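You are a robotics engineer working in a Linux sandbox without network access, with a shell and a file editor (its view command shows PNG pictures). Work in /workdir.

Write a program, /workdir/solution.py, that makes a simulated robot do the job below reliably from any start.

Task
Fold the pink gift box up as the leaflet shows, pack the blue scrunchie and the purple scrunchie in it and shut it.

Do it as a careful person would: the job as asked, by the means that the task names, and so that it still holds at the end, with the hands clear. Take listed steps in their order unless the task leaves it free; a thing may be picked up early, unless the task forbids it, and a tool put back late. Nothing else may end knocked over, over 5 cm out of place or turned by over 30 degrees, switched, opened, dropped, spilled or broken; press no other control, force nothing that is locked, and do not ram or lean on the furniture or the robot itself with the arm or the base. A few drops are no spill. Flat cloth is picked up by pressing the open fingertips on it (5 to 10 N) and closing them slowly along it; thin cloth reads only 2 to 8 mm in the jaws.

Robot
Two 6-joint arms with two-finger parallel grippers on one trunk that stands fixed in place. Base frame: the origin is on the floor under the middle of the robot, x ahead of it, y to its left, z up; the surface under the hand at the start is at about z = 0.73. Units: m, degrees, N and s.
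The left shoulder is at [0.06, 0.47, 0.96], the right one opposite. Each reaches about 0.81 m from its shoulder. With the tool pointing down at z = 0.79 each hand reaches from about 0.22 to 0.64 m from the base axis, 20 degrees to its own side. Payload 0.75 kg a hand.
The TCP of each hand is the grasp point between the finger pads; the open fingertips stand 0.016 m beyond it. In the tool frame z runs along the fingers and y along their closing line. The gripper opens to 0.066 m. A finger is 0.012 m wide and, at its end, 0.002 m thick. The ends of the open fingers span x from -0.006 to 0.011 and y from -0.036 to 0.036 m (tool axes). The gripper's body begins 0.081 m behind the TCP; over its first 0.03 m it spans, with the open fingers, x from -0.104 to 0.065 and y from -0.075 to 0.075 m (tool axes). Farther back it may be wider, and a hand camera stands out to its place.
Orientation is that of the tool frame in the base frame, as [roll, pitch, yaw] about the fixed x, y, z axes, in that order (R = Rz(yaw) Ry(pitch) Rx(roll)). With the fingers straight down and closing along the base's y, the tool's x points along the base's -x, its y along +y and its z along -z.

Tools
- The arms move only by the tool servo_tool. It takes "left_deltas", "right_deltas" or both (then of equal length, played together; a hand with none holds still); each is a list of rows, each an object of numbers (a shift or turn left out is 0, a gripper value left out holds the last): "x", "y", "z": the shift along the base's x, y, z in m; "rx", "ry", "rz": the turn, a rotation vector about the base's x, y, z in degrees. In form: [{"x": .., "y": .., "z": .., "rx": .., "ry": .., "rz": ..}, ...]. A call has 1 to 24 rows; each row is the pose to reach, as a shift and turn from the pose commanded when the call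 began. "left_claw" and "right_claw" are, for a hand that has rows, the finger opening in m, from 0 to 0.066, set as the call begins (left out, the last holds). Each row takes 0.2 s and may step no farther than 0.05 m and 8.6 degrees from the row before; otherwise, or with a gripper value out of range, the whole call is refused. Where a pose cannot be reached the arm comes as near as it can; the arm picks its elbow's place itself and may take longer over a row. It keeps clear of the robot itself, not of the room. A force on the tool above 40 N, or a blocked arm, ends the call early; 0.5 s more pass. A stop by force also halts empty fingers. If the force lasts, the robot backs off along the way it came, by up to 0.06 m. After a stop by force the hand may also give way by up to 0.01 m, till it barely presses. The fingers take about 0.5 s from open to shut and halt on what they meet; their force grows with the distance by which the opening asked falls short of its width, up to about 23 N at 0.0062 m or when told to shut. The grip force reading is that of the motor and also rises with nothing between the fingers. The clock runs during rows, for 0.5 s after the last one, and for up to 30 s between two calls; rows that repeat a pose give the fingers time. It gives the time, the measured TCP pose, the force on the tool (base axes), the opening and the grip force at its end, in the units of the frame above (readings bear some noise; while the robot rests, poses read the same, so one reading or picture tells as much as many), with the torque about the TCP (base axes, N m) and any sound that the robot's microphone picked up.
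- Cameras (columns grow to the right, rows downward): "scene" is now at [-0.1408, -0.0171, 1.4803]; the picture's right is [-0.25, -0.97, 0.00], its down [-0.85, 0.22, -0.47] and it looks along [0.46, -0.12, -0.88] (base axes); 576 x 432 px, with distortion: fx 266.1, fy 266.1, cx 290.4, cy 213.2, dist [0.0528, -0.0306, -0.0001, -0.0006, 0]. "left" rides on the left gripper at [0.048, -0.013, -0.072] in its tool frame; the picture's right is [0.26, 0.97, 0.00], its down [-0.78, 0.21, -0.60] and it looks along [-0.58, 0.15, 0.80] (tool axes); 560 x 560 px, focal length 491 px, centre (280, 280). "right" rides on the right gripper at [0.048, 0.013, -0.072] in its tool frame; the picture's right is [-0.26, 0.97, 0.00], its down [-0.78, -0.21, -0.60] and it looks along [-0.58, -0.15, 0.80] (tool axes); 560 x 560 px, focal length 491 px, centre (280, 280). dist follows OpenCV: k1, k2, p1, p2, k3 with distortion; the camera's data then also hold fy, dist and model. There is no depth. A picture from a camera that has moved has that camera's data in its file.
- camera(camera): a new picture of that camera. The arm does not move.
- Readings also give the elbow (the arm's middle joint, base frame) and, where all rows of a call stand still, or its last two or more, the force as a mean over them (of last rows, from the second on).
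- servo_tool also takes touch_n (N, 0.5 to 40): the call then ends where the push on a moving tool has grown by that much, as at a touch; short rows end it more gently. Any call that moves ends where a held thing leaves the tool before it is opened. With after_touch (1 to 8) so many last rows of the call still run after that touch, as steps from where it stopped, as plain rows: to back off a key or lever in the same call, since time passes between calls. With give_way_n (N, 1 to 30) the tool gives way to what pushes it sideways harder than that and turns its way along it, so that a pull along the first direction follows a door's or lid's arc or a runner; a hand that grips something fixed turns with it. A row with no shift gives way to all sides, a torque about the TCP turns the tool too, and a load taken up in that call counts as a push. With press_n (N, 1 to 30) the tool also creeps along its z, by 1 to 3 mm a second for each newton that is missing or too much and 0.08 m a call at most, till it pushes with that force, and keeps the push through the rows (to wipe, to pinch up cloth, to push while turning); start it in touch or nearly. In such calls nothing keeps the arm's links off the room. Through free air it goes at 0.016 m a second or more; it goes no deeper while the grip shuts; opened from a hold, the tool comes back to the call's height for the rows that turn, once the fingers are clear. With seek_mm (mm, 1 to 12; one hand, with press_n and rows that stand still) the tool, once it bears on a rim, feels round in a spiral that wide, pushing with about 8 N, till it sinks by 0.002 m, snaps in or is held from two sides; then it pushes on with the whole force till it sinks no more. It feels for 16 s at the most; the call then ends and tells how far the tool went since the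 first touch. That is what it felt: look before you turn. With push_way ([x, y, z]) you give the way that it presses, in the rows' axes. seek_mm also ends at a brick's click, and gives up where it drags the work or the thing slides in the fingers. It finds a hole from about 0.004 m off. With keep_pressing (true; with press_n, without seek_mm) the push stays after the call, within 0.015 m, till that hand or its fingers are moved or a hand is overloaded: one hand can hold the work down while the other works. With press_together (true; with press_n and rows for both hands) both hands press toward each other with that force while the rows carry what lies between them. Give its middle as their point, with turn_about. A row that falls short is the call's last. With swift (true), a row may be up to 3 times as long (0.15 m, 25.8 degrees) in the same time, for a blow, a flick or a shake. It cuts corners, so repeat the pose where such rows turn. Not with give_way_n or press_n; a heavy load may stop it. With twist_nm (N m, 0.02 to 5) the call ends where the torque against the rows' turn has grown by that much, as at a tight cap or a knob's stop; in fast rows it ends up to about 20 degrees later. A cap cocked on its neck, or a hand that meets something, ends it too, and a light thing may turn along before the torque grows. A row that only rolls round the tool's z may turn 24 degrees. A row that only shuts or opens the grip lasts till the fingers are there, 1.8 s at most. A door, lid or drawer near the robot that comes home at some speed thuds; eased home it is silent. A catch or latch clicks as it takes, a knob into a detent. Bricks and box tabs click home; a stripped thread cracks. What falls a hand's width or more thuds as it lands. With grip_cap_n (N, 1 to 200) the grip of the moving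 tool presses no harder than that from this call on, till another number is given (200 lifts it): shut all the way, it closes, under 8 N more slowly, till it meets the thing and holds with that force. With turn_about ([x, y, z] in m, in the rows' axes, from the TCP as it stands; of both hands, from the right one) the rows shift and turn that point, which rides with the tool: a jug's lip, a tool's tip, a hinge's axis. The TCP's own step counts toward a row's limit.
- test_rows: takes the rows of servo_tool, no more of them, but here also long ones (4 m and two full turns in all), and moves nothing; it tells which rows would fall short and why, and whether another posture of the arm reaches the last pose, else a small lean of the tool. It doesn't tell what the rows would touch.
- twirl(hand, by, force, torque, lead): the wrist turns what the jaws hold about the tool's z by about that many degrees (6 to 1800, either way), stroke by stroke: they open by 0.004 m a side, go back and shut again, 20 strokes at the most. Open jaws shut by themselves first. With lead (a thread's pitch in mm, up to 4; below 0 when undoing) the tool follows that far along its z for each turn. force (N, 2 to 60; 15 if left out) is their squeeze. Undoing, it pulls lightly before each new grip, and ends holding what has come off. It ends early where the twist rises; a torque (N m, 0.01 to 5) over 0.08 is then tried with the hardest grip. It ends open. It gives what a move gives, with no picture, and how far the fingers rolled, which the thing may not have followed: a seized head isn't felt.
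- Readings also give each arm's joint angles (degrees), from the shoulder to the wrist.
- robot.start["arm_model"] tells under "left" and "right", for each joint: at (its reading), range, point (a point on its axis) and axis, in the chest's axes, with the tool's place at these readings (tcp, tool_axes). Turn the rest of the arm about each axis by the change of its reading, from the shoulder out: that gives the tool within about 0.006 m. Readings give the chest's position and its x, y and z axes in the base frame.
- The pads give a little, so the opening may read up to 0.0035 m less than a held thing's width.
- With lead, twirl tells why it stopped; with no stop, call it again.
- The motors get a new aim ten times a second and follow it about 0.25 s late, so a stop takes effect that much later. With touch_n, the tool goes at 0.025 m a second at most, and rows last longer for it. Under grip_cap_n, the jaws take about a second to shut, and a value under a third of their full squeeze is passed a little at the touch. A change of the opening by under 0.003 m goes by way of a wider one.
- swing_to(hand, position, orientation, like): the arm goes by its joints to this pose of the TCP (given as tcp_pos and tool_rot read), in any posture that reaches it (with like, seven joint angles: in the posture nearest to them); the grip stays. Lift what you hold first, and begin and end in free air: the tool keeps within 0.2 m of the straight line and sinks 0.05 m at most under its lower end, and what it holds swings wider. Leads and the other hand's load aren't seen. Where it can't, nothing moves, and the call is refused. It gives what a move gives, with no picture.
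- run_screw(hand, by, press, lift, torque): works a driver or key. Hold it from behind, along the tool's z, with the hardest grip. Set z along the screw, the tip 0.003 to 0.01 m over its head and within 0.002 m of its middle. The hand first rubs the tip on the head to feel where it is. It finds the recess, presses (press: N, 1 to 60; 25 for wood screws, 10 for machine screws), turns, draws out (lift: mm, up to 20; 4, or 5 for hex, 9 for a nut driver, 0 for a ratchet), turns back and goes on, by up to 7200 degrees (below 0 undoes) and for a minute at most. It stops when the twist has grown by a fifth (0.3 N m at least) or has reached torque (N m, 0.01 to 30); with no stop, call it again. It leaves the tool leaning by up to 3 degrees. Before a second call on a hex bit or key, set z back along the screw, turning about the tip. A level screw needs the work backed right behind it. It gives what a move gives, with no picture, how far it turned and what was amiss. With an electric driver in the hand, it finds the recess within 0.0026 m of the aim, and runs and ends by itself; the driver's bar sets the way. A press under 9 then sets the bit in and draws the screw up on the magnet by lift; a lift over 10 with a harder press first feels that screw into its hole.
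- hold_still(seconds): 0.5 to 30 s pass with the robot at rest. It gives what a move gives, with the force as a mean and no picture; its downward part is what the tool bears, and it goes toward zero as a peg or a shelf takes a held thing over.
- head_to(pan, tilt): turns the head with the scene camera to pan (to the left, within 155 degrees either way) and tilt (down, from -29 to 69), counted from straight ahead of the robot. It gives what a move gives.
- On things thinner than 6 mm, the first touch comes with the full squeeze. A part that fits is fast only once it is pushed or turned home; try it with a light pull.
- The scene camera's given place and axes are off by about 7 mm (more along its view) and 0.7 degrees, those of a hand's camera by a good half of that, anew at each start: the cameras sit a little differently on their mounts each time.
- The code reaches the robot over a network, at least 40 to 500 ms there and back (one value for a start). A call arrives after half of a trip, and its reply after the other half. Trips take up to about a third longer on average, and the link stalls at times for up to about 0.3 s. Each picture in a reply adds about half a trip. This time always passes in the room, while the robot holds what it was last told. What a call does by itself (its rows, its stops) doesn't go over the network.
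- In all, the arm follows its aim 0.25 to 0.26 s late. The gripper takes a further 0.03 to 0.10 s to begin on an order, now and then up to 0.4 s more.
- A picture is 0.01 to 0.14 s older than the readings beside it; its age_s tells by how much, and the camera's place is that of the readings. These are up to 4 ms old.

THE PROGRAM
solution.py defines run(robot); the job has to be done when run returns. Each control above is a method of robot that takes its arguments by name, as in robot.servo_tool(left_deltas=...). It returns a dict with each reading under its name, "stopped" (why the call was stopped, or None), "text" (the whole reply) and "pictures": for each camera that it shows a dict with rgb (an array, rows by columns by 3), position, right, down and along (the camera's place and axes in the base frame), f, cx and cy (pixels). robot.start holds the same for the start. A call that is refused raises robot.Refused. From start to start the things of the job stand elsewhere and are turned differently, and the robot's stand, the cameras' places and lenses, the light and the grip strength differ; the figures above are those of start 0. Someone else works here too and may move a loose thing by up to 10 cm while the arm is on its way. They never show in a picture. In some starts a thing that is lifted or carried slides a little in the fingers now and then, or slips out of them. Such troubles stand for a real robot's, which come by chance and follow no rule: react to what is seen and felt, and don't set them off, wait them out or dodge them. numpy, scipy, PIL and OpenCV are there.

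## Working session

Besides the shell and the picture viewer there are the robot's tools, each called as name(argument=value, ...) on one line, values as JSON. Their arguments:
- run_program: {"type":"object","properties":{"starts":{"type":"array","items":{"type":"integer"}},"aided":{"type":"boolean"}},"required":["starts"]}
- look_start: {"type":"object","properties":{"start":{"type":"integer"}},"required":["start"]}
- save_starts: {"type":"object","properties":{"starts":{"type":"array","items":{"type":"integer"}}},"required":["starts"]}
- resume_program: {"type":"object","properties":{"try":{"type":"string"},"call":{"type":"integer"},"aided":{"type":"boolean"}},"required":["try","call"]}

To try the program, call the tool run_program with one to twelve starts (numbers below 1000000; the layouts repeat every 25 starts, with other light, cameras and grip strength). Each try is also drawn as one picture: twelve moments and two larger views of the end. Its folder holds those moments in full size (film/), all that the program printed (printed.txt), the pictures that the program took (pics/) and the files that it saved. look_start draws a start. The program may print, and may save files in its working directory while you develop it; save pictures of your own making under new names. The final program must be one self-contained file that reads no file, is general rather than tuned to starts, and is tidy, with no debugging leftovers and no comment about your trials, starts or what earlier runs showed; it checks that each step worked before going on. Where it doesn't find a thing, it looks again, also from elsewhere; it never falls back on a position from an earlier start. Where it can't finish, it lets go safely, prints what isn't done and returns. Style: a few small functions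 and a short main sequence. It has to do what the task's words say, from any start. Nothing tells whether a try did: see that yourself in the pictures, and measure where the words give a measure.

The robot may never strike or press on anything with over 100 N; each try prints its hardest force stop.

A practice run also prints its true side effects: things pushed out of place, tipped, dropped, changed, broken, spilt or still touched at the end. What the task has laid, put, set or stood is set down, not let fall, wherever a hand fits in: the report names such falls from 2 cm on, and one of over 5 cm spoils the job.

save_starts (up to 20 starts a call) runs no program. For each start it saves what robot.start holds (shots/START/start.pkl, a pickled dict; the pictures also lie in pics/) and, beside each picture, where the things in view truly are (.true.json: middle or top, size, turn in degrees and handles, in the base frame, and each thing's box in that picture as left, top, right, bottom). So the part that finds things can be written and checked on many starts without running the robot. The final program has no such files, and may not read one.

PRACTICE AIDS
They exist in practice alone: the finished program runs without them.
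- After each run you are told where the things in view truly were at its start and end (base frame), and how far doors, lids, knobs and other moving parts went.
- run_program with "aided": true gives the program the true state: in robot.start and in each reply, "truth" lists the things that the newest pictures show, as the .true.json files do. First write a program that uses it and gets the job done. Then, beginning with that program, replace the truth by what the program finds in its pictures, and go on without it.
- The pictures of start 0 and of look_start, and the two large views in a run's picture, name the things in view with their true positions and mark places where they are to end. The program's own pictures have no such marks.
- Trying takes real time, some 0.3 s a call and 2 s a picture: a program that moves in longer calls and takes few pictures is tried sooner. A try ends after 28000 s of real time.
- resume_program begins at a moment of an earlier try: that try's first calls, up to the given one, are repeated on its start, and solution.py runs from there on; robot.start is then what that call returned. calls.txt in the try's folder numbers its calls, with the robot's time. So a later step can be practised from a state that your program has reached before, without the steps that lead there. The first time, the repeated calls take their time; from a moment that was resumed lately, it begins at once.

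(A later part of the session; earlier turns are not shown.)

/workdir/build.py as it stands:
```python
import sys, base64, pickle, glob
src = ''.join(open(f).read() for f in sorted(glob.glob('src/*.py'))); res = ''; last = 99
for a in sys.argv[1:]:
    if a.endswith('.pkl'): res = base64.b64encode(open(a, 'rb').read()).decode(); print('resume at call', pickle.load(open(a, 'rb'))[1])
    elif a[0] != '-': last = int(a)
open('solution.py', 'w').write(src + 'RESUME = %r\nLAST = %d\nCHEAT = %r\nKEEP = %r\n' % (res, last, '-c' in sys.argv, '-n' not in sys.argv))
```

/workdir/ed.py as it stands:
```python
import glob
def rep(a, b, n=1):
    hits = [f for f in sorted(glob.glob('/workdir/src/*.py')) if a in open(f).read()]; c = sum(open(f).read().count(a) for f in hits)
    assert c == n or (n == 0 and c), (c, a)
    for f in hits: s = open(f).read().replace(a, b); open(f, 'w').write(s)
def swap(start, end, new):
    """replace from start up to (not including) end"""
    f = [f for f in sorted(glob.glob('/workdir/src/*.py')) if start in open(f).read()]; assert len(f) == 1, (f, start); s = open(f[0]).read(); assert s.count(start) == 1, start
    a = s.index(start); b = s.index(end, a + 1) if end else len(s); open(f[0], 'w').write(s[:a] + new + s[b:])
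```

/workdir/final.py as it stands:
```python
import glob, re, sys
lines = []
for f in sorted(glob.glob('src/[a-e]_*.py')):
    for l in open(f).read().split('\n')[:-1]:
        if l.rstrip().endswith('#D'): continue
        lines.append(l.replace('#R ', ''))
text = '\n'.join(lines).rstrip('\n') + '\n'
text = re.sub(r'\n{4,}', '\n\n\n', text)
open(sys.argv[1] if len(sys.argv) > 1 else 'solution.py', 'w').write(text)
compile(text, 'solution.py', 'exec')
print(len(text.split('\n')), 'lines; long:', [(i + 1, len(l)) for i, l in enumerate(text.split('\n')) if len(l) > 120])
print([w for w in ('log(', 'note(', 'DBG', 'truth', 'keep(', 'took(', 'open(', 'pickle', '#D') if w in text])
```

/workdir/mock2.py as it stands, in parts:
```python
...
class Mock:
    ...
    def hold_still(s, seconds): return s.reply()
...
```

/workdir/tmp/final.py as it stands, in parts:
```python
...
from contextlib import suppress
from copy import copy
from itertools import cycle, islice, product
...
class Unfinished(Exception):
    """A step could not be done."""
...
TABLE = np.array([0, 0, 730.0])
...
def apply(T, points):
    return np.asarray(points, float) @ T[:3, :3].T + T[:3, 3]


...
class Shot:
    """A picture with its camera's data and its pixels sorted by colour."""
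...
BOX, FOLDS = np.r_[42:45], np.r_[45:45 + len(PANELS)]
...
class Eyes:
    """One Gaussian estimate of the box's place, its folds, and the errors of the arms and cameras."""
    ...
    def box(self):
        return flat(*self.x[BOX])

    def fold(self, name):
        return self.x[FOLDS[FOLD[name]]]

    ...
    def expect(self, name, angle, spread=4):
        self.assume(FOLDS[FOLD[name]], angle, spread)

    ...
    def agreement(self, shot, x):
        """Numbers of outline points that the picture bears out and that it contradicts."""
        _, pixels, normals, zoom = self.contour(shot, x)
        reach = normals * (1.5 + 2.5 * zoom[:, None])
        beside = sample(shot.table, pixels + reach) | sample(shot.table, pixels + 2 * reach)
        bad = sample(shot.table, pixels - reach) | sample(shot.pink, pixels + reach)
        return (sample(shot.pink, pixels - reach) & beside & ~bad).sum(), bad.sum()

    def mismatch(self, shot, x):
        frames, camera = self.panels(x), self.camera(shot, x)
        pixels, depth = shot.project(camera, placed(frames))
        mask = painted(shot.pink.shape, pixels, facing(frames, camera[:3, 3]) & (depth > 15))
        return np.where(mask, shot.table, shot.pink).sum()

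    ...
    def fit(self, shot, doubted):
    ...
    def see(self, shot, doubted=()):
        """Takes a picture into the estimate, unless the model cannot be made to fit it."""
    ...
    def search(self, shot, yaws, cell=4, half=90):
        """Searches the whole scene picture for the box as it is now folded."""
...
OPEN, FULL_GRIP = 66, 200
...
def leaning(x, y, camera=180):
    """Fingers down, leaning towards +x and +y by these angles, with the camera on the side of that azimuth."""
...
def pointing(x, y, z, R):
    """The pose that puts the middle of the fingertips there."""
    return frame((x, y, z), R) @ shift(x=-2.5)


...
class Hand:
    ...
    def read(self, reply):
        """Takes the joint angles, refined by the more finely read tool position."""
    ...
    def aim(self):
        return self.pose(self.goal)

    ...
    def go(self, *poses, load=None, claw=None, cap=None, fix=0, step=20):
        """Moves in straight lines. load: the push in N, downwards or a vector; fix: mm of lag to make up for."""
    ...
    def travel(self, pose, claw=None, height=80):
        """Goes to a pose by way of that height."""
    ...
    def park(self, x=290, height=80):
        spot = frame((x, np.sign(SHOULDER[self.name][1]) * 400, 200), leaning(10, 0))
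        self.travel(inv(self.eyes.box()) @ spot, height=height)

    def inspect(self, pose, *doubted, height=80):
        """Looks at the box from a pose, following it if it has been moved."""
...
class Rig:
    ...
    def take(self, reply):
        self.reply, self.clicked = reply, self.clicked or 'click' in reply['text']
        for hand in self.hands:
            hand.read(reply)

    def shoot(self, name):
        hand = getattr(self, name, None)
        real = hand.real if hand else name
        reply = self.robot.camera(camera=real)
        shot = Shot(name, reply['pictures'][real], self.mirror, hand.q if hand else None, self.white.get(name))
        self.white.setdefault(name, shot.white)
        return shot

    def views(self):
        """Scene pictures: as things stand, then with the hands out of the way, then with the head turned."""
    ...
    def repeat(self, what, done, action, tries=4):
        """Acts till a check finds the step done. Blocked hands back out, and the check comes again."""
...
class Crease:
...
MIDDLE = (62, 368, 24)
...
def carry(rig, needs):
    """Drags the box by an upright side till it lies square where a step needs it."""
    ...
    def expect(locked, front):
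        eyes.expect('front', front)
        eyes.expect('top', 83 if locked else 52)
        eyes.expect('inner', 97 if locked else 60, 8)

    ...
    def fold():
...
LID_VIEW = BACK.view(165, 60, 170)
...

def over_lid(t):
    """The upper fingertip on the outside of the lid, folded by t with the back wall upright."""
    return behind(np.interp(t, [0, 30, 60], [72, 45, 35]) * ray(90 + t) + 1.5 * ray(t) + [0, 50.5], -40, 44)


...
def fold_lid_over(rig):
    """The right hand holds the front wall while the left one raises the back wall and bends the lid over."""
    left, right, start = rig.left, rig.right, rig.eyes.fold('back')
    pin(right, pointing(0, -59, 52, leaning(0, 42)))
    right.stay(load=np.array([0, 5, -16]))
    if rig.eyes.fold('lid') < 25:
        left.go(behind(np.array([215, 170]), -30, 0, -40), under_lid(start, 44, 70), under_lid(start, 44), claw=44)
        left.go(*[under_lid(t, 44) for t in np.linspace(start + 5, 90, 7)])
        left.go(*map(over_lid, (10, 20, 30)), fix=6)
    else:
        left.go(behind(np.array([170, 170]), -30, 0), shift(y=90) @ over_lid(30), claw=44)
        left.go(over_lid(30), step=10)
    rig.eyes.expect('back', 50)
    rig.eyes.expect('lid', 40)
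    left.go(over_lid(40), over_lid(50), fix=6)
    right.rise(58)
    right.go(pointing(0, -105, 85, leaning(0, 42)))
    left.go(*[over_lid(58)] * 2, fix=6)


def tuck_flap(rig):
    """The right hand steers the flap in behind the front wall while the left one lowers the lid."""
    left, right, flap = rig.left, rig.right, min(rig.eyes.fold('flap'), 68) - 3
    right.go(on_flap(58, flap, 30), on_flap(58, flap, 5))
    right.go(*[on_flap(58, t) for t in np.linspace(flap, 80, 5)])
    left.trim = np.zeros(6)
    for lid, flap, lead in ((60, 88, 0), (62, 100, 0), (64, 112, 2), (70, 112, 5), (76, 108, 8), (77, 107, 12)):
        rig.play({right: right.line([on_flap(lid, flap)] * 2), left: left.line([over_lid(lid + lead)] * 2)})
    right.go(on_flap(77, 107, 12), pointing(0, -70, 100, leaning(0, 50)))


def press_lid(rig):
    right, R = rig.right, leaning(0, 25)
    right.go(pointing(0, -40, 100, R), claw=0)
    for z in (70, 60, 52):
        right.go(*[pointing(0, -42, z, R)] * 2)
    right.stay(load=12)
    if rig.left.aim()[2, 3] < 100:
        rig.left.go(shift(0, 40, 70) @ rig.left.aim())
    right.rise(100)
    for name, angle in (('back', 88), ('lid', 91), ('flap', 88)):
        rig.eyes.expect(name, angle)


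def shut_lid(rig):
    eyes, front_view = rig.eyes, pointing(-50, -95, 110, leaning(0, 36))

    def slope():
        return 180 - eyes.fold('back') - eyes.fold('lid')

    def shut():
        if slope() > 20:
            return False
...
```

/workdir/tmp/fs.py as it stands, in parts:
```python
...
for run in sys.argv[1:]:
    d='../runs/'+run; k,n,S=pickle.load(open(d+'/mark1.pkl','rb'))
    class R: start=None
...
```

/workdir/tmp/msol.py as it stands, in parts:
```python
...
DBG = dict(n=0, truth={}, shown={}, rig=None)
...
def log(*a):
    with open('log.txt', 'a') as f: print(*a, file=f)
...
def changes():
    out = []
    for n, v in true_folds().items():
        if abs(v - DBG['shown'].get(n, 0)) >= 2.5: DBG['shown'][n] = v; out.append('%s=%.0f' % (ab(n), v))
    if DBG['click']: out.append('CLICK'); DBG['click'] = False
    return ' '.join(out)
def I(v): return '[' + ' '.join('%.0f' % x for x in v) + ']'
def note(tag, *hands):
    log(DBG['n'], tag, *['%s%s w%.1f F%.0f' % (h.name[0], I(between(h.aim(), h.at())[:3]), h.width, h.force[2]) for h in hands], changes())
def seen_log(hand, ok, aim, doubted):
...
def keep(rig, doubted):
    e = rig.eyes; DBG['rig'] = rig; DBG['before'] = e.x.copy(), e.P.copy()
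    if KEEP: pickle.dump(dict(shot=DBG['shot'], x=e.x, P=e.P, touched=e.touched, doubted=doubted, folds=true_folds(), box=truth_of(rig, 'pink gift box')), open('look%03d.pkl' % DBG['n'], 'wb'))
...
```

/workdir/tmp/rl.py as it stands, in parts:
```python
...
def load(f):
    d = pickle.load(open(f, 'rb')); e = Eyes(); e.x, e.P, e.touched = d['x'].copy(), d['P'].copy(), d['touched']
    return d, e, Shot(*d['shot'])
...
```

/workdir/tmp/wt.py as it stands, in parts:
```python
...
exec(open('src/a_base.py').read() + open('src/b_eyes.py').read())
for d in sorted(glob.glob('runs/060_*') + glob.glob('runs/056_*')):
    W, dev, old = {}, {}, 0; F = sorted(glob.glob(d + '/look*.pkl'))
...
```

View /workdir/tmp/a.png

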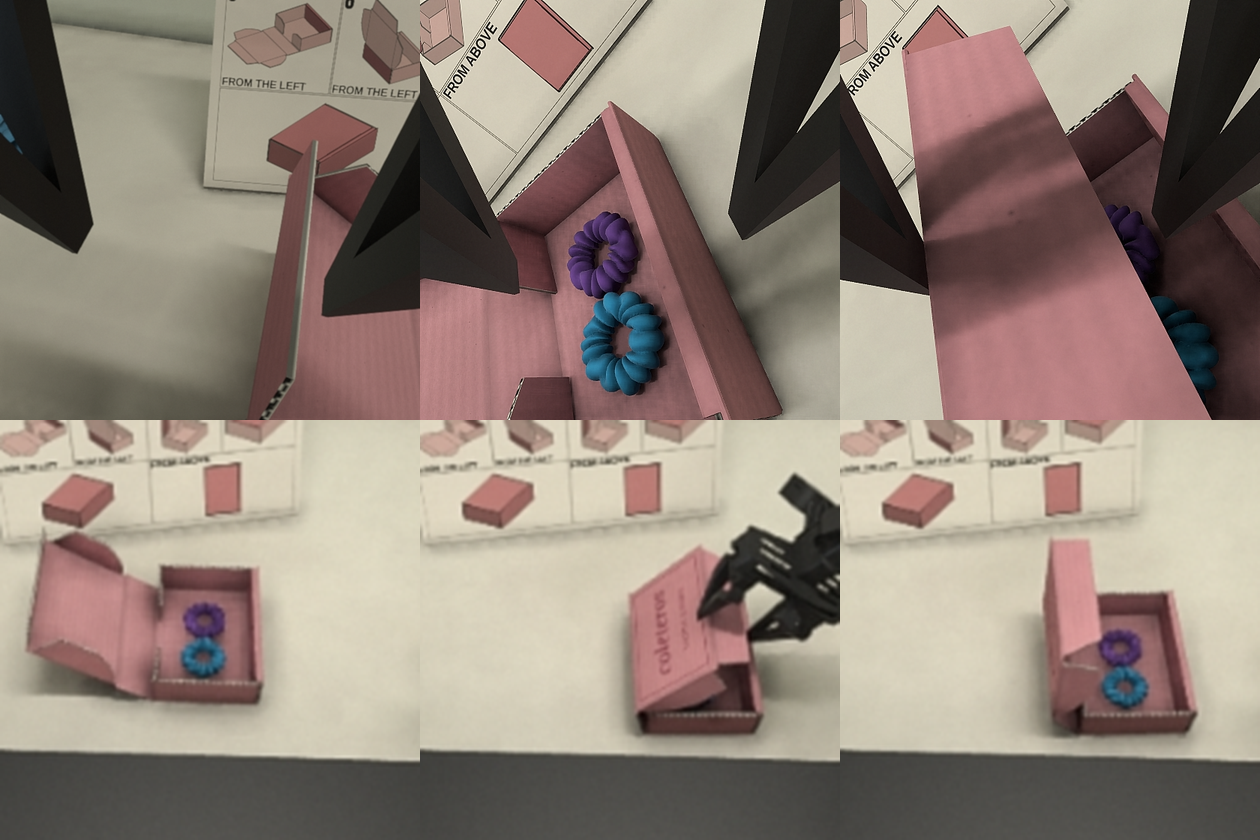

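```bash
cd /workdir && cat > tmp/e2.py <<'EOF'
from ed import *
swap("def shut_lid(rig):", None, '''def find_lid(rig):
    """Finds the box anew with its lid shut, sprung open or unbent, whichever fits best."""
    for hand in rig.hands:
        hand.park(height=190)
    for shot in rig.views():
        fits = []
        for angles in (SHUT, SPRUNG, UNBENT):
            eyes = deepcopy(rig.eyes)
            expect_lid(eyes, angles, 8)
            if eyes.search(shot, eyes.x[BOX][2] + np.arange(-40, 40, 4)):
                fits.append((eyes.mismatch(shot, eyes.x), eyes.x, eyes.P))
                log('  lid fit', fits[-1][0], eyes.last, eyes.x[BOX], [round(eyes.fold(n)) for n in ('back', 'lid', 'flap')])  #D
        if fits:
            _, rig.eyes.x, rig.eyes.P = min(fits, key=lambda fit: fit[0])
            return
    raise Unfinished('the box was not found')


def shut_lid(rig):
    eyes, front_view = rig.eyes, pointing(-50, -95, 110, leaning(0, 36))

    def slope():
        return 180 - eyes.fold('back') - eyes.fold('lid')

    def shut():
        if slope() > 20:
            return False
        rig.right.travel(front_view, OPEN)
        rig.left.park(height=170)
        rig.take(rig.robot.hold_still(seconds=4))
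        shot = rig.shoot('right')
        keep(rig, ('lid',)); aim = rig.right.aim()  #D
        seen = eyes.see(shot, ['lid'])
        seen_log(rig.right, seen, aim, ('lid', 'back'))  #D
        good, bad = eyes.agreement(shot, eyes.x)
        if not seen or bad > 0.12 * good or slope() > 16:
            find_lid(rig)
        return slope() < 5

    def close():
        if slope() > 20:
            carry(rig, MIDDLE)
            if eyes.fold('lid') < 25:
                rig.left.inspect(LID_VIEW, 'back', height=170)
            rig.right.inspect(pointing(-45, -75, 100, leaning(0, 42)))
            fold_lid_over(rig)
            tuck_flap(rig)
        press_lid(rig)

    rig.repeat('shutting the lid', shut, close)

''')
rep("""    for name, angle in (('back', 88), ('lid', 91), ('flap', 88)):
        rig.eyes.expect(name, angle)
""", """    expect_lid(rig.eyes, SHUT)
""")
rep("""    rig.eyes.expect('back', 50)
    rig.eyes.expect('lid', 40)
""", """    expect_lid(rig.eyes, SPRUNG[:2])
""")
rep('''def over_lid(t):''', '''UNBENT, SPRUNG, SHUT = (33, 0, 65), (50, 40, 70), (88, 91, 88)  # angles of the back wall, the lid and the flap


def expect_lid(eyes, angles, spread=4):
    for name, angle in zip(('back', 'lid', 'flap'), angles):
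        eyes.expect(name, angle, spread)


def over_lid(t):''')
rep("from copy import copy", "from copy import copy, deepcopy")
rep("""    left.go(over_lid(40), over_lid(50), fix=6)
""", """    note(' bent', left, right)  #D
    left.go(over_lid(40), over_lid(50), fix=6)
""")
rep("""        left.go(*map(over_lid, (10, 20, 30)), fix=6)
""", """        note(' upright', left, right)  #D
        left.go(*map(over_lid, (10, 20, 30)), fix=6)
""")
rep("""    left.go(*[over_lid(58)] * 2, fix=6)
""", """    note(' off', left, right)  #D
    left.go(*[over_lid(58)] * 2, fix=6)
    note(' 58', left, right)  #D
""")
rep("""    left.trim = np.zeros(6)
    for lid""", """    note(' flap', left, right)  #D
    left.trim = np.zeros(6)
    for lid""")
rep("""        right.go(*[pointing(0, -42, z, R)] * 2)
""", """        right.go(*[pointing(0, -42, z, R)] * 2)
        note(' press', rig.left, right)  #D
""")
rep("""h.width, h.force[2]) for h in hands], changes())""", """h.width, h.force[2]) for h in hands], changes(), boxerr())
def boxerr():
    rig = DBG['rig']; t = DBG['truth'].get('pink gift box front wall')
    if not rig or not t or rig.eyes.fold('front') < 80: return ''
    return 'wall' + I(apply(inv(rig.eyes.box()), np.array(t['centre']) * [1e3, 1e3 * rig.mirror[1, 1], 1e3] - TABLE) - [0, -64.1, 26])""")
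EOF
PYTHONPATH=. python3 tmp/e2.py; python3 final.py tmp/final.py; cat > tmp/fl.py <<'EOF'
import json, pickle, glob, time
from PIL import Image
exec(open('tmp/final.py').read())
def pic(f):
    j = json.load(open(f[:-4] + '.json')); j['rgb'] = np.array(Image.open(f).convert('RGB')); j.setdefault('f', j.get('fx')); return j
class R: pass
cases = [('runs/068_start40003/pics/%s_scene.png' % n, 1) for n in (579, 622, 636)]
for d in sorted(glob.glob('runs/060_*'))[:6]:
    S = pickle.load(open(glob.glob(d + '/mark*.pkl')[0], 'rb'))[2]
    m = pickle.load(open(d + '/mark1.pkl', 'rb'))[2][0]['mirror'][1, 1]
    cases += [(f, m) for f in sorted(glob.glob(d + '/pics/*scene.png'))[-2:]]
base = pickle.load(open('runs/060_start82/mark10.pkl', 'rb'))[2][1]
for f, m in cases:
    out = []
    shot = Shot('scene', pic(f), np.diag([1.0, m, 1]), None, None)
    for angles in (SHUT, SPRUNG, UNBENT):
        e = Eyes(); e.x[FOLDS] = base['x'][FOLDS]; e.x[BOX] = 380, -40, 0; e.P[FOLDS, FOLDS] = np.diag(base['P'])[FOLDS]
        expect_lid(e, angles, 8)
        ok = e.search(shot, np.arange(-40, 40, 4))
        out.append('%d %s %s' % (e.mismatch(shot, e.x), np.round(e.x[BOX]).astype(int), [round(e.fold(n)) for n in ('back', 'lid', 'flap')]) if ok else '-')
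    print(f[9:].replace('/pics/', ' ')[:-10], ' | '.join(out))
EOF
python3 tmp/fl.py
```

```text
1642 lines; long: []
['log(']Traceback (most recent call last):
  File "/workdir/tmp/fl.py", line 10, in <module>
    m = pickle.load(open(d + '/mark1.pkl', 'rb'))[2][0]['mirror'][1, 1]
                    ~~~~^^^^^^^^^^^^^^^^^^^^^^^^
FileNotFoundError: [Errno 2] No such file or directory: 'runs/060_start78/mark1.pkl'
```

```bash
cd /workdir && sed -i "s#for d in sorted(glob.glob('runs/060_\*'))\[:6\]:#for d in sorted(glob.glob('runs/060_*'))[3:9]:#" tmp/fl.py && ls -d runs/060_* | tr '\n' ' '; python3 tmp/fl.py
```

```text
runs/060_start78 runs/060_start82 runs/060_start83 runs/060_start84 runs/060_start85 runs/060_start86 runs/060_start88 runs/060_start90 runs/060_start93 runs/060_start95 runs/060_start97 runs/060_start99 start40003 579 - | - | 1871 [387 -52  -1] [30, 3, 70]
start40003 622 - | 1762 [ 345 -162    2] [47, 43, 72] | -
start40003 636 - | 1950 [388 -44   1] [46, 44, 74] | 2136 [383 -55   0] [55, 29, 67]
start84 578 - | - | 1938 [368 -48  -1] [30, 4, 69]
start84 631 1890 [380 -38  -2] [85, 95, 88] | 2301 [384 -47  -1] [83, 48, 70] | -
start85 624 - | - | 1556 [391 -45   0] [29, 4, 71]
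start85 666 1542 [389 -47   0] [86, 94, 88] | 1831 [394 -55   1] [80, 14, 70] | -
start86 581 - | - | 1849 [391 -40   0] [29, 4, 70]
start86 623 1829 [390 -44   0] [85, 95, 88] | 2225 [394 -55   1] [81, 49, 70] | -
start88 568 - | - | 1903 [373 -49   2] [30, 6, 66]
start88 610 1825 [369 -49   2] [88, 93, 88] | 2199 [371 -58   3] [86, 48, 69] | -
start90 603 - | - | 1503 [365 -37   0] [30, 7, 66]
start90 645 1483 [364 -40   1] [88, 93, 88] | 1823 [370 -52   1] [81, 50, 70] | -
start93 591 - | - | 1442 [379 -46   2] [29, 5, 67]
start93 633 1434 [375 -48   3] [88, 93, 88] | 1753 [382 -58   3] [81, 47, 70] | -
```

```bash
cd /workdir && python3 build.py
```

```text
(no output)
```

run_program(starts=[40003,40028,40053,40014], aided=true)

```text
start 40003: the program ran to its end; ended at 1175 s after 645 calls; force stops 0; side effects: none; picture: runs/069_start40003/film.png
truly, at the start (base frame, m): pink gift box middle [0.387, -0.13, 0.731], turned 11.0 degrees; blue scrunchie middle [0.395, 0.205, 0.739], turned 66.0 degrees; pink gift box inside top [0.387, -0.129, 0.733], turned 11.0 degrees; purple scrunchie middle [0.395, -0.389, 0.739], turned -81.0 degrees; pink gift box inner wall middle [0.414, -0.272, 0.731], turned to -0.0 degrees (shut 90.0, open 0.0); pink gift box wall top middle [0.409, -0.245, 0.731], turned to -0.0 degrees (shut 90.0, open 0.0); pink gift box front wall middle [0.404, -0.217, 0.731], turned to -0.0 degrees (shut 90.0, open 0.0); pink gift box left front ear middle [0.295, -0.24, 0.731], turned to -0.0 degrees (shut 90.0, open 0.0); pink gift box right front ear middle [0.513, -0.197, 0.731], turned to -0.0 degrees (shut 90.0, open 0.0); pink gift box left side middle [0.278, -0.151, 0.731], turned to -0.0 degrees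 (shut 90.0, open 0.0); pink gift box right side middle [0.496, -0.109, 0.731], turned to -0.0 degrees (shut 90.0, open 0.0); pink gift box left lid wing middle [0.255, 0.023, 0.731], turned to 0.0 degrees (shut 90.0, open 0.0); pink gift box lid middle [0.354, 0.039, 0.731], turned to -0.0 degrees (shut 90.0, open 0.0); pink gift box left back ear middle [0.261, -0.065, 0.731], turned to 0.0 degrees (shut 90.0, open 0.0); pink gift box back wall middle [0.37, -0.043, 0.731], turned to -0.0 degrees (shut 90.0, open 0.0); pink gift box lid flap middle [0.339, 0.116, 0.731], turned to 0.0 degrees (shut 90.0, open 0.0)
truly, at the end (base frame, m): blue shorts middle [0.351, 0.521, 0.748], its own corners (two of the hem, then the upper outer ends) [[0.363, 0.638, 0.76], [0.351, 0.49, 0.731], [0.34, 0.564, 0.732], [0.403, 0.592, 0.766]], the middle of its top edge [0.397, 0.614, 0.732], 30% lying open; pink gift box wall top middle [0.385, -0.109, 0.781], turned to 82.7 degrees (shut 90.0, open 0.0); pink gift box front wall middle [0.385, -0.112, 0.756], turned to 89.5 degrees (shut 90.0, open 0.0); pink gift box inner wall middle [0.384, -0.105, 0.757], turned to 96.4 degrees (shut 90.0, open 0.0); pink gift box lid flap middle [0.384, -0.1, 0.757], turned to 85.8 degrees (shut 90.0, open 0.0); folded blue shorts middle [0.599, 0.523, 0.753], turned -89.0 degrees; folded blue shorts middle [0.588, 0.512, 0.737], turned -91.0 degrees; pink gift box left side middle [0.297, -0.049, 0.756], turned to 89.8 degrees (shut 90.0, open 0.0); pink gift box lid middle [0.383, -0.04, 0.779], turned to 93.9 degrees (shut 90.0, open 0.0); pink gift box back wall middle [0.382, 0.018, 0.756], turned to 87.5 degrees (shut 90.0, open 0.0); pink gift box right lid wing middle [0.464,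 -0.041, 0.761], turned to 93.2 degrees (shut 90.0, open 0.0); pink gift box right side middle [0.47, -0.046, 0.756], turned to 89.8 degrees (shut 90.0, open 0.0)
truly, parts that move: pink gift box inner wall turns from 90 (shut) to 0 (open) degrees: -0 at the start, -0 to 151.7 on the way, 96.4 at the end; pink gift box wall top turns from 90 (shut) to 0 (open) degrees: -0 at the start, -0.1 to 84.2 on the way, 82.7 at the end; pink gift box front wall turns from 90 (shut) to 0 (open) degrees: -0 at the start, -0.2 to 90.6 on the way, 89.5 at the end; pink gift box left front ear turns from 90 (shut) to 0 (open) degrees: -0 at the start, -73.9 to 172 on the way, 89.6 at the end; pink gift box right front ear turns from 90 (shut) to 0 (open) degrees: -0 at the start, -76.6 to 172 on the way, 89.6 at the end; pink gift box left side turns from 90 (shut) to 0 (open) degrees: -0 at the start, -0 to 160.5 on the way, 89.8 at the end; pink gift box right side turns from 90 (shut) to 0 (open) degrees: -0 at the start, -0 to 160.8 on the way, 89.8 at the end; pink gift box left lid wing turns from 90 (shut) to 0 (open) degrees: 0 at the start, 0 to 172 on the way, 92.4 at the end

start 40028: the program ran to its end; ended at 1141 s after 591 calls; force stops 0; side effects: none; picture: runs/069_start40028/film.png
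truly, at the start (base frame, m): pink gift box middle [0.387, -0.13, 0.731], turned 11.0 degrees; blue scrunchie middle [0.395, 0.205, 0.739], turned 66.0 degrees; pink gift box inside top [0.387, -0.129, 0.733], turned 11.0 degrees; purple scrunchie middle [0.395, -0.389, 0.739], turned -81.0 degrees; pink gift box inner wall middle [0.414, -0.272, 0.731], turned to -0.0 degrees (shut 90.0, open 0.0); pink gift box wall top middle [0.409, -0.245, 0.731], turned to -0.0 degrees (shut 90.0, open 0.0); pink gift box front wall middle [0.404, -0.217, 0.731], turned to -0.0 degrees (shut 90.0, open 0.0); pink gift box right front ear middle [0.513, -0.197, 0.731], turned to -0.0 degrees (shut 90.0, open 0.0); pink gift box left front ear middle [0.295, -0.24, 0.731], turned to -0.0 degrees (shut 90.0, open 0.0); pink gift box right side middle [0.496, -0.109, 0.731], turned to -0.0 degrees (shut 90.0, open 0.0); pink gift box left lid wing middle [0.255, 0.023, 0.731], turned to 0.0 degrees (shut 90.0, open 0.0); pink gift box lid middle [0.354, 0.039, 0.731], turned to -0.0 degrees (shut 90.0, open 0.0); pink gift box left back ear middle [0.261, -0.065, 0.731], turned to 0.0 degrees (shut 90.0, open 0.0); pink gift box back wall middle [0.37, -0.043, 0.731], turned to -0.0 degrees (shut 90.0, open 0.0); pink gift box lid flap middle [0.339, 0.116, 0.731], turned to 0.0 degrees (shut 90.0, open 0.0); pink gift box left side middle [0.278, -0.151, 0.731], turned to -0.0 degrees (shut 90.0, open 0.0)
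truly, at the end (base frame, m): blue shorts middle [0.351, 0.521, 0.748], its own corners (two of the hem, then the upper outer ends) [[0.363, 0.638, 0.76], [0.351, 0.49, 0.731], [0.34, 0.564, 0.732], [0.403, 0.592, 0.766]], the middle of its top edge [0.397, 0.614, 0.732], 30% lying open; pink gift box wall top middle [0.376, -0.111, 0.781], turned to 82.0 degrees (shut 90.0, open 0.0); pink gift box front wall middle [0.376, -0.114, 0.756], turned to 89.5 degrees (shut 90.0, open 0.0); pink gift box inner wall middle [0.376, -0.107, 0.757], turned to 97.0 degrees (shut 90.0, open 0.0); pink gift box lid flap middle [0.376, -0.102, 0.762], turned to 87.7 degrees (shut 90.0, open 0.0); folded blue shorts middle [0.599, 0.523, 0.753], turned -89.0 degrees; folded blue shorts middle [0.588, 0.512, 0.737], turned -91.0 degrees; pink gift box left side middle [0.29, -0.048, 0.756], turned to 89.9 degrees (shut 90.0, open 0.0); pink gift box left lid wing middle [0.296, -0.044, 0.763], turned to 94.0 degrees (shut 90.0, open 0.0); pink gift box lid middle [0.377, -0.042, 0.781], turned to 91.9 degrees (shut 90.0, open 0.0); pink gift box back wall middle [0.377, 0.016, 0.756], turned to 87.5 degrees (shut 90.0, open 0.0); pink gift box right lid wing middle [0.457, -0.047, 0.763], turned to 94.8 degrees (shut 90.0, open 0.0); pink gift box right side middle [0.462, -0.051, 0.756], turned to 91.4 degrees (shut 90.0, open 0.0)
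truly, parts that move: pink gift box inner wall turns from 90 (shut) to 0 (open) degrees: -0 at the start, -0 to 150.7 on the way, 97 at the end; pink gift box wall top turns from 90 (shut) to 0 (open) degrees: -0 at the start, -0.3 to 83.9 on the way, 82 at the end; pink gift box front wall turns from 90 (shut) to 0 (open) degrees: -0 at the start, -0.2 to 90.7 on the way, 89.5 at the end; pink gift box right front ear turns from 90 (shut) to 0 (open) degrees: -0 at the start, -76.7 to 172 on the way, 89.6 at the end; pink gift box left front ear turns from 90 (shut) to 0 (open) degrees: -0 at the start, -74.9 to 172 on the way, 89.6 at the end; pink gift box right side turns from 90 (shut) to 0 (open) degrees: -0 at the start, -0 to 160.5 on the way, 91.4 at the end; pink gift box left lid wing turns from 90 (shut) to 0 (open) degrees: 0 at the start, 0 to 172 on the way, 94 at the end; pink gift box lid turns from 90 (shut) to 0 (open) degrees: -0 at the start, -0.1 to 92.6 on the way, 91.9 at the end

start 40053: the program ran to its end; ended at 1016 s after 569 calls; force stops 0; side effects: none; picture: runs/069_start40053/film.png
truly, at the start (base frame, m): pink gift box middle [0.387, -0.13, 0.731], turned 11.0 degrees; blue scrunchie middle [0.395, 0.205, 0.739], turned 66.0 degrees; pink gift box inside top [0.387, -0.129, 0.733], turned 11.0 degrees; purple scrunchie middle [0.395, -0.389, 0.739], turned -81.0 degrees; pink gift box lid middle [0.354, 0.039, 0.731], turned to -0.0 degrees (shut 90.0, open 0.0); pink gift box back wall middle [0.37, -0.043, 0.731], turned to -0.0 degrees (shut 90.0, open 0.0); pink gift box lid flap middle [0.339, 0.116, 0.731], turned to 0.0 degrees (shut 90.0, open 0.0); pink gift box right lid wing middle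 [0.452, 0.061, 0.731], turned to 0.0 degrees (shut 90.0, open 0.0); pink gift box left lid wing middle [0.255, 0.023, 0.731], turned to 0.0 degrees (shut 90.0, open 0.0); pink gift box right back ear middle [0.479, -0.022, 0.731], turned to 0.0 degrees (shut 90.0, open 0.0); pink gift box left back ear middle [0.261, -0.065, 0.731], turned to 0.0 degrees (shut 90.0, open 0.0); pink gift box left front ear middle [0.295, -0.24, 0.731], turned to -0.0 degrees (shut 90.0, open 0.0); pink gift box inner wall middle [0.414, -0.272, 0.731], turned to -0.0 degrees (shut 90.0, open 0.0); pink gift box wall top middle [0.409, -0.245, 0.731], turned to -0.0 degrees (shut 90.0, open 0.0); pink gift box front wall middle [0.404, -0.217, 0.731], turned to -0.0 degrees (shut 90.0, open 0.0); pink gift box right side middle [0.496, -0.109, 0.731], turned to -0.0 degrees (shut 90.0, open 0.0)
truly, at the end (base frame, m): blue shorts middle [0.351, 0.521, 0.748], its own corners (two of the hem, then the upper outer ends) [[0.363, 0.638, 0.76], [0.351, 0.49, 0.731], [0.34, 0.564, 0.732], [0.403, 0.592, 0.766]], the middle of its top edge [0.397, 0.614, 0.732], 30% lying open; pink gift box wall top middle [0.38, -0.111, 0.781], turned to 78.8 degrees (shut 90.0, open 0.0); pink gift box inner wall middle [0.38, -0.107, 0.758], turned to 100.2 degrees (shut 90.0, open 0.0); pink gift box lid flap middle [0.38, -0.102, 0.76], turned to 87.0 degrees (shut 90.0, open 0.0); folded blue shorts middle [0.599, 0.523, 0.753], turned -89.0 degrees; folded blue shorts middle [0.588, 0.512, 0.737], turned -91.0 degrees; pink gift box left side middle [0.295, -0.048, 0.756], turned to 89.9 degrees (shut 90.0, open 0.0); pink gift box lid middle [0.381, -0.043, 0.78], turned to 92.7 degrees (shut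 90.0, open 0.0); pink gift box right lid wing middle [0.462, -0.047, 0.762], turned to 94.0 degrees (shut 90.0, open 0.0); pink gift box right side middle [0.467, -0.051, 0.756], turned to 91.4 degrees (shut 90.0, open 0.0)
truly, parts that move: pink gift box lid turns from 90 (shut) to 0 (open) degrees: -0 at the start, -0.1 to 92.7 on the way, 92.7 at the end; pink gift box back wall turns from 90 (shut) to 0 (open) degrees: -0 at the start, -0.7 to 90.7 on the way, 87.5 at the end; pink gift box lid flap turns from 90 (shut) to 0 (open) degrees: 0 at the start, 0 to 141.1 on the way, 87 at the end; pink gift box right lid wing turns from 90 (shut) to 0 (open) degrees: 0 at the start, 0 to 172 on the way, 94 at the end; pink gift box left lid wing turns from 90 (shut) to 0 (open) degrees: 0 at the start, 0 to 172 on the way, 93.6 at the end; pink gift box right back ear turns from 90 (shut) to 0 (open) degrees: 0 at the start, -77 to 172 on the way, 91.2 at the end; pink gift box left back ear turns from 90 (shut) to 0 (open) degrees: 0 at the start, -76.3 to 172 on the way, 90.7 at the end; pink gift box left front ear turns from 90 (shut) to 0 (open) degrees: -0 at the start, -74.1 to 172 on the way, 89.6 at the end

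start 40014: the program ran to its end; ended at 1170 s after 687 calls; force stops 0; side effects: none; picture: runs/069_start40014/film.png
truly, at the start (base frame, m): pink gift box middle [0.367, -0.076, 0.731], turned 165.0 degrees; blue scrunchie middle [0.441, 0.239, 0.739], turned 97.0 degrees; pink gift box inside top [0.366, -0.078, 0.733], turned 165.0 degrees; purple scrunchie middle [0.391, -0.401, 0.739], turned 6.0 degrees; pink gift box inner wall middle [0.405, 0.063, 0.731], turned to -0.0 degrees (shut 90.0, open 0.0); pink gift box wall top middle [0.398, 0.036, 0.731], turned to -0.0 degrees (shut 90.0, open 0.0); pink gift box right front ear middle [0.284, 0.04, 0.731], turned to -0.0 degrees (shut 90.0, open 0.0); pink gift box front wall middle [0.39, 0.01, 0.731], turned to -0.0 degrees (shut 90.0, open 0.0); pink gift box right side middle [0.26, -0.047, 0.731], turned to -0.0 degrees (shut 90.0, open 0.0); pink gift box left front ear middle [0.498, -0.019, 0.731], turned to -0.0 degrees (shut 90.0, open 0.0); pink gift box lid middle [0.321, -0.242, 0.731], turned to -0.0 degrees (shut 90.0, open 0.0); pink gift box left lid wing middle [0.417, -0.271, 0.731], turned to 0.0 degrees (shut 90.0, open 0.0); pink gift box lid flap middle [0.3, -0.318, 0.731], turned to 0.0 degrees (shut 90.0, open 0.0); pink gift box back wall middle [0.343, -0.162, 0.731], turned to -0.0 degrees (shut 90.0, open 0.0); pink gift box left back ear middle [0.45, -0.19, 0.731], turned to 0.0 degrees (shut 90.0, open 0.0); pink gift box left side middle [0.474, -0.105, 0.731], turned to -0.0 degrees (shut 90.0, open 0.0)
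truly, at the end (base frame, m): pink gift box middle [0.387, 0.029, 0.731], turned -177.0 degrees; blue shorts middle [0.301, 0.521, 0.748], its own corners (two of the hem, then the upper outer ends) [[0.313, 0.638, 0.76], [0.301, 0.49, 0.731], [0.29, 0.564, 0.732], [0.353, 0.592, 0.766]], the middle of its top edge [0.347, 0.614, 0.732], 30% lying open; folded blue shorts middle [0.549, 0.523, 0.753], turned -89.0 degrees; folded blue shorts middle [0.538, 0.512, 0.737], turned -91.0 degrees; pink gift box wall top middle [0.384, 0.09, 0.781], turned to 84.5 degrees (shut 90.0, open 0.0); pink gift box front wall middle [0.384, 0.093, 0.756], turned to 89.4 degrees (shut 90.0, open 0.0); pink gift box inner wall middle [0.384, 0.086, 0.757], turned to 94.6 degrees (shut 90.0, open 0.0); pink gift box lid flap middle [0.384, 0.082, 0.758], turned to 86.1 degrees (shut 90.0, open 0.0); pink gift box right side middle [0.301, 0.024, 0.756], turned to 89.7 degrees (shut 90.0, open 0.0); pink gift box right lid wing middle [0.306, 0.02, 0.761], turned to 91.2 degrees (shut 90.0, open 0.0); pink gift box lid middle [0.388, 0.022, 0.779], turned to 93.6 degrees (shut 90.0, open 0.0); pink gift box back wall middle [0.391, -0.036, 0.756], turned to 87.5 degrees (shut 90.0, open 0.0); leaflet middle [0.628, -0.155, 0.863], turned -101.0 degrees
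truly, parts that move: pink gift box inner wall turns from 90 (shut) to 0 (open) degrees: -0 at the start, -0 to 154.9 on the way, 94.6 at the end; pink gift box wall top turns from 90 (shut) to 0 (open) degrees: -0 at the start, -0.2 to 85.9 on the way, 84.5 at the end; pink gift box right front ear turns from 90 (shut) to 0 (open) degrees: -0 at the start, -72.9 to 172 on the way, 89.6 at the end; pink gift box front wall turns from 90 (shut) to 0 (open) degrees: -0 at the start, -0.3 to 90.6 on the way, 89.4 at the end; pink gift box right side turns from 90 (shut) to 0 (open) degrees: -0 at the start, -0 to 159.9 on the way, 89.7 at the end; pink gift box left front ear turns from 90 (shut) to 0 (open) degrees: -0 at the start, -77 to 172 on the way, 89.6 at the end; pink gift box lid turns from 90 (shut) to 0 (open) degrees: -0 at the start, -0.1 to 93.7 on the way, 93.6 at the end; pink gift box left lid wing turns from 90 (shut) to 0 (open) degrees: 0 at the start, 0 to 172 on the way, 91.6 at the end
```

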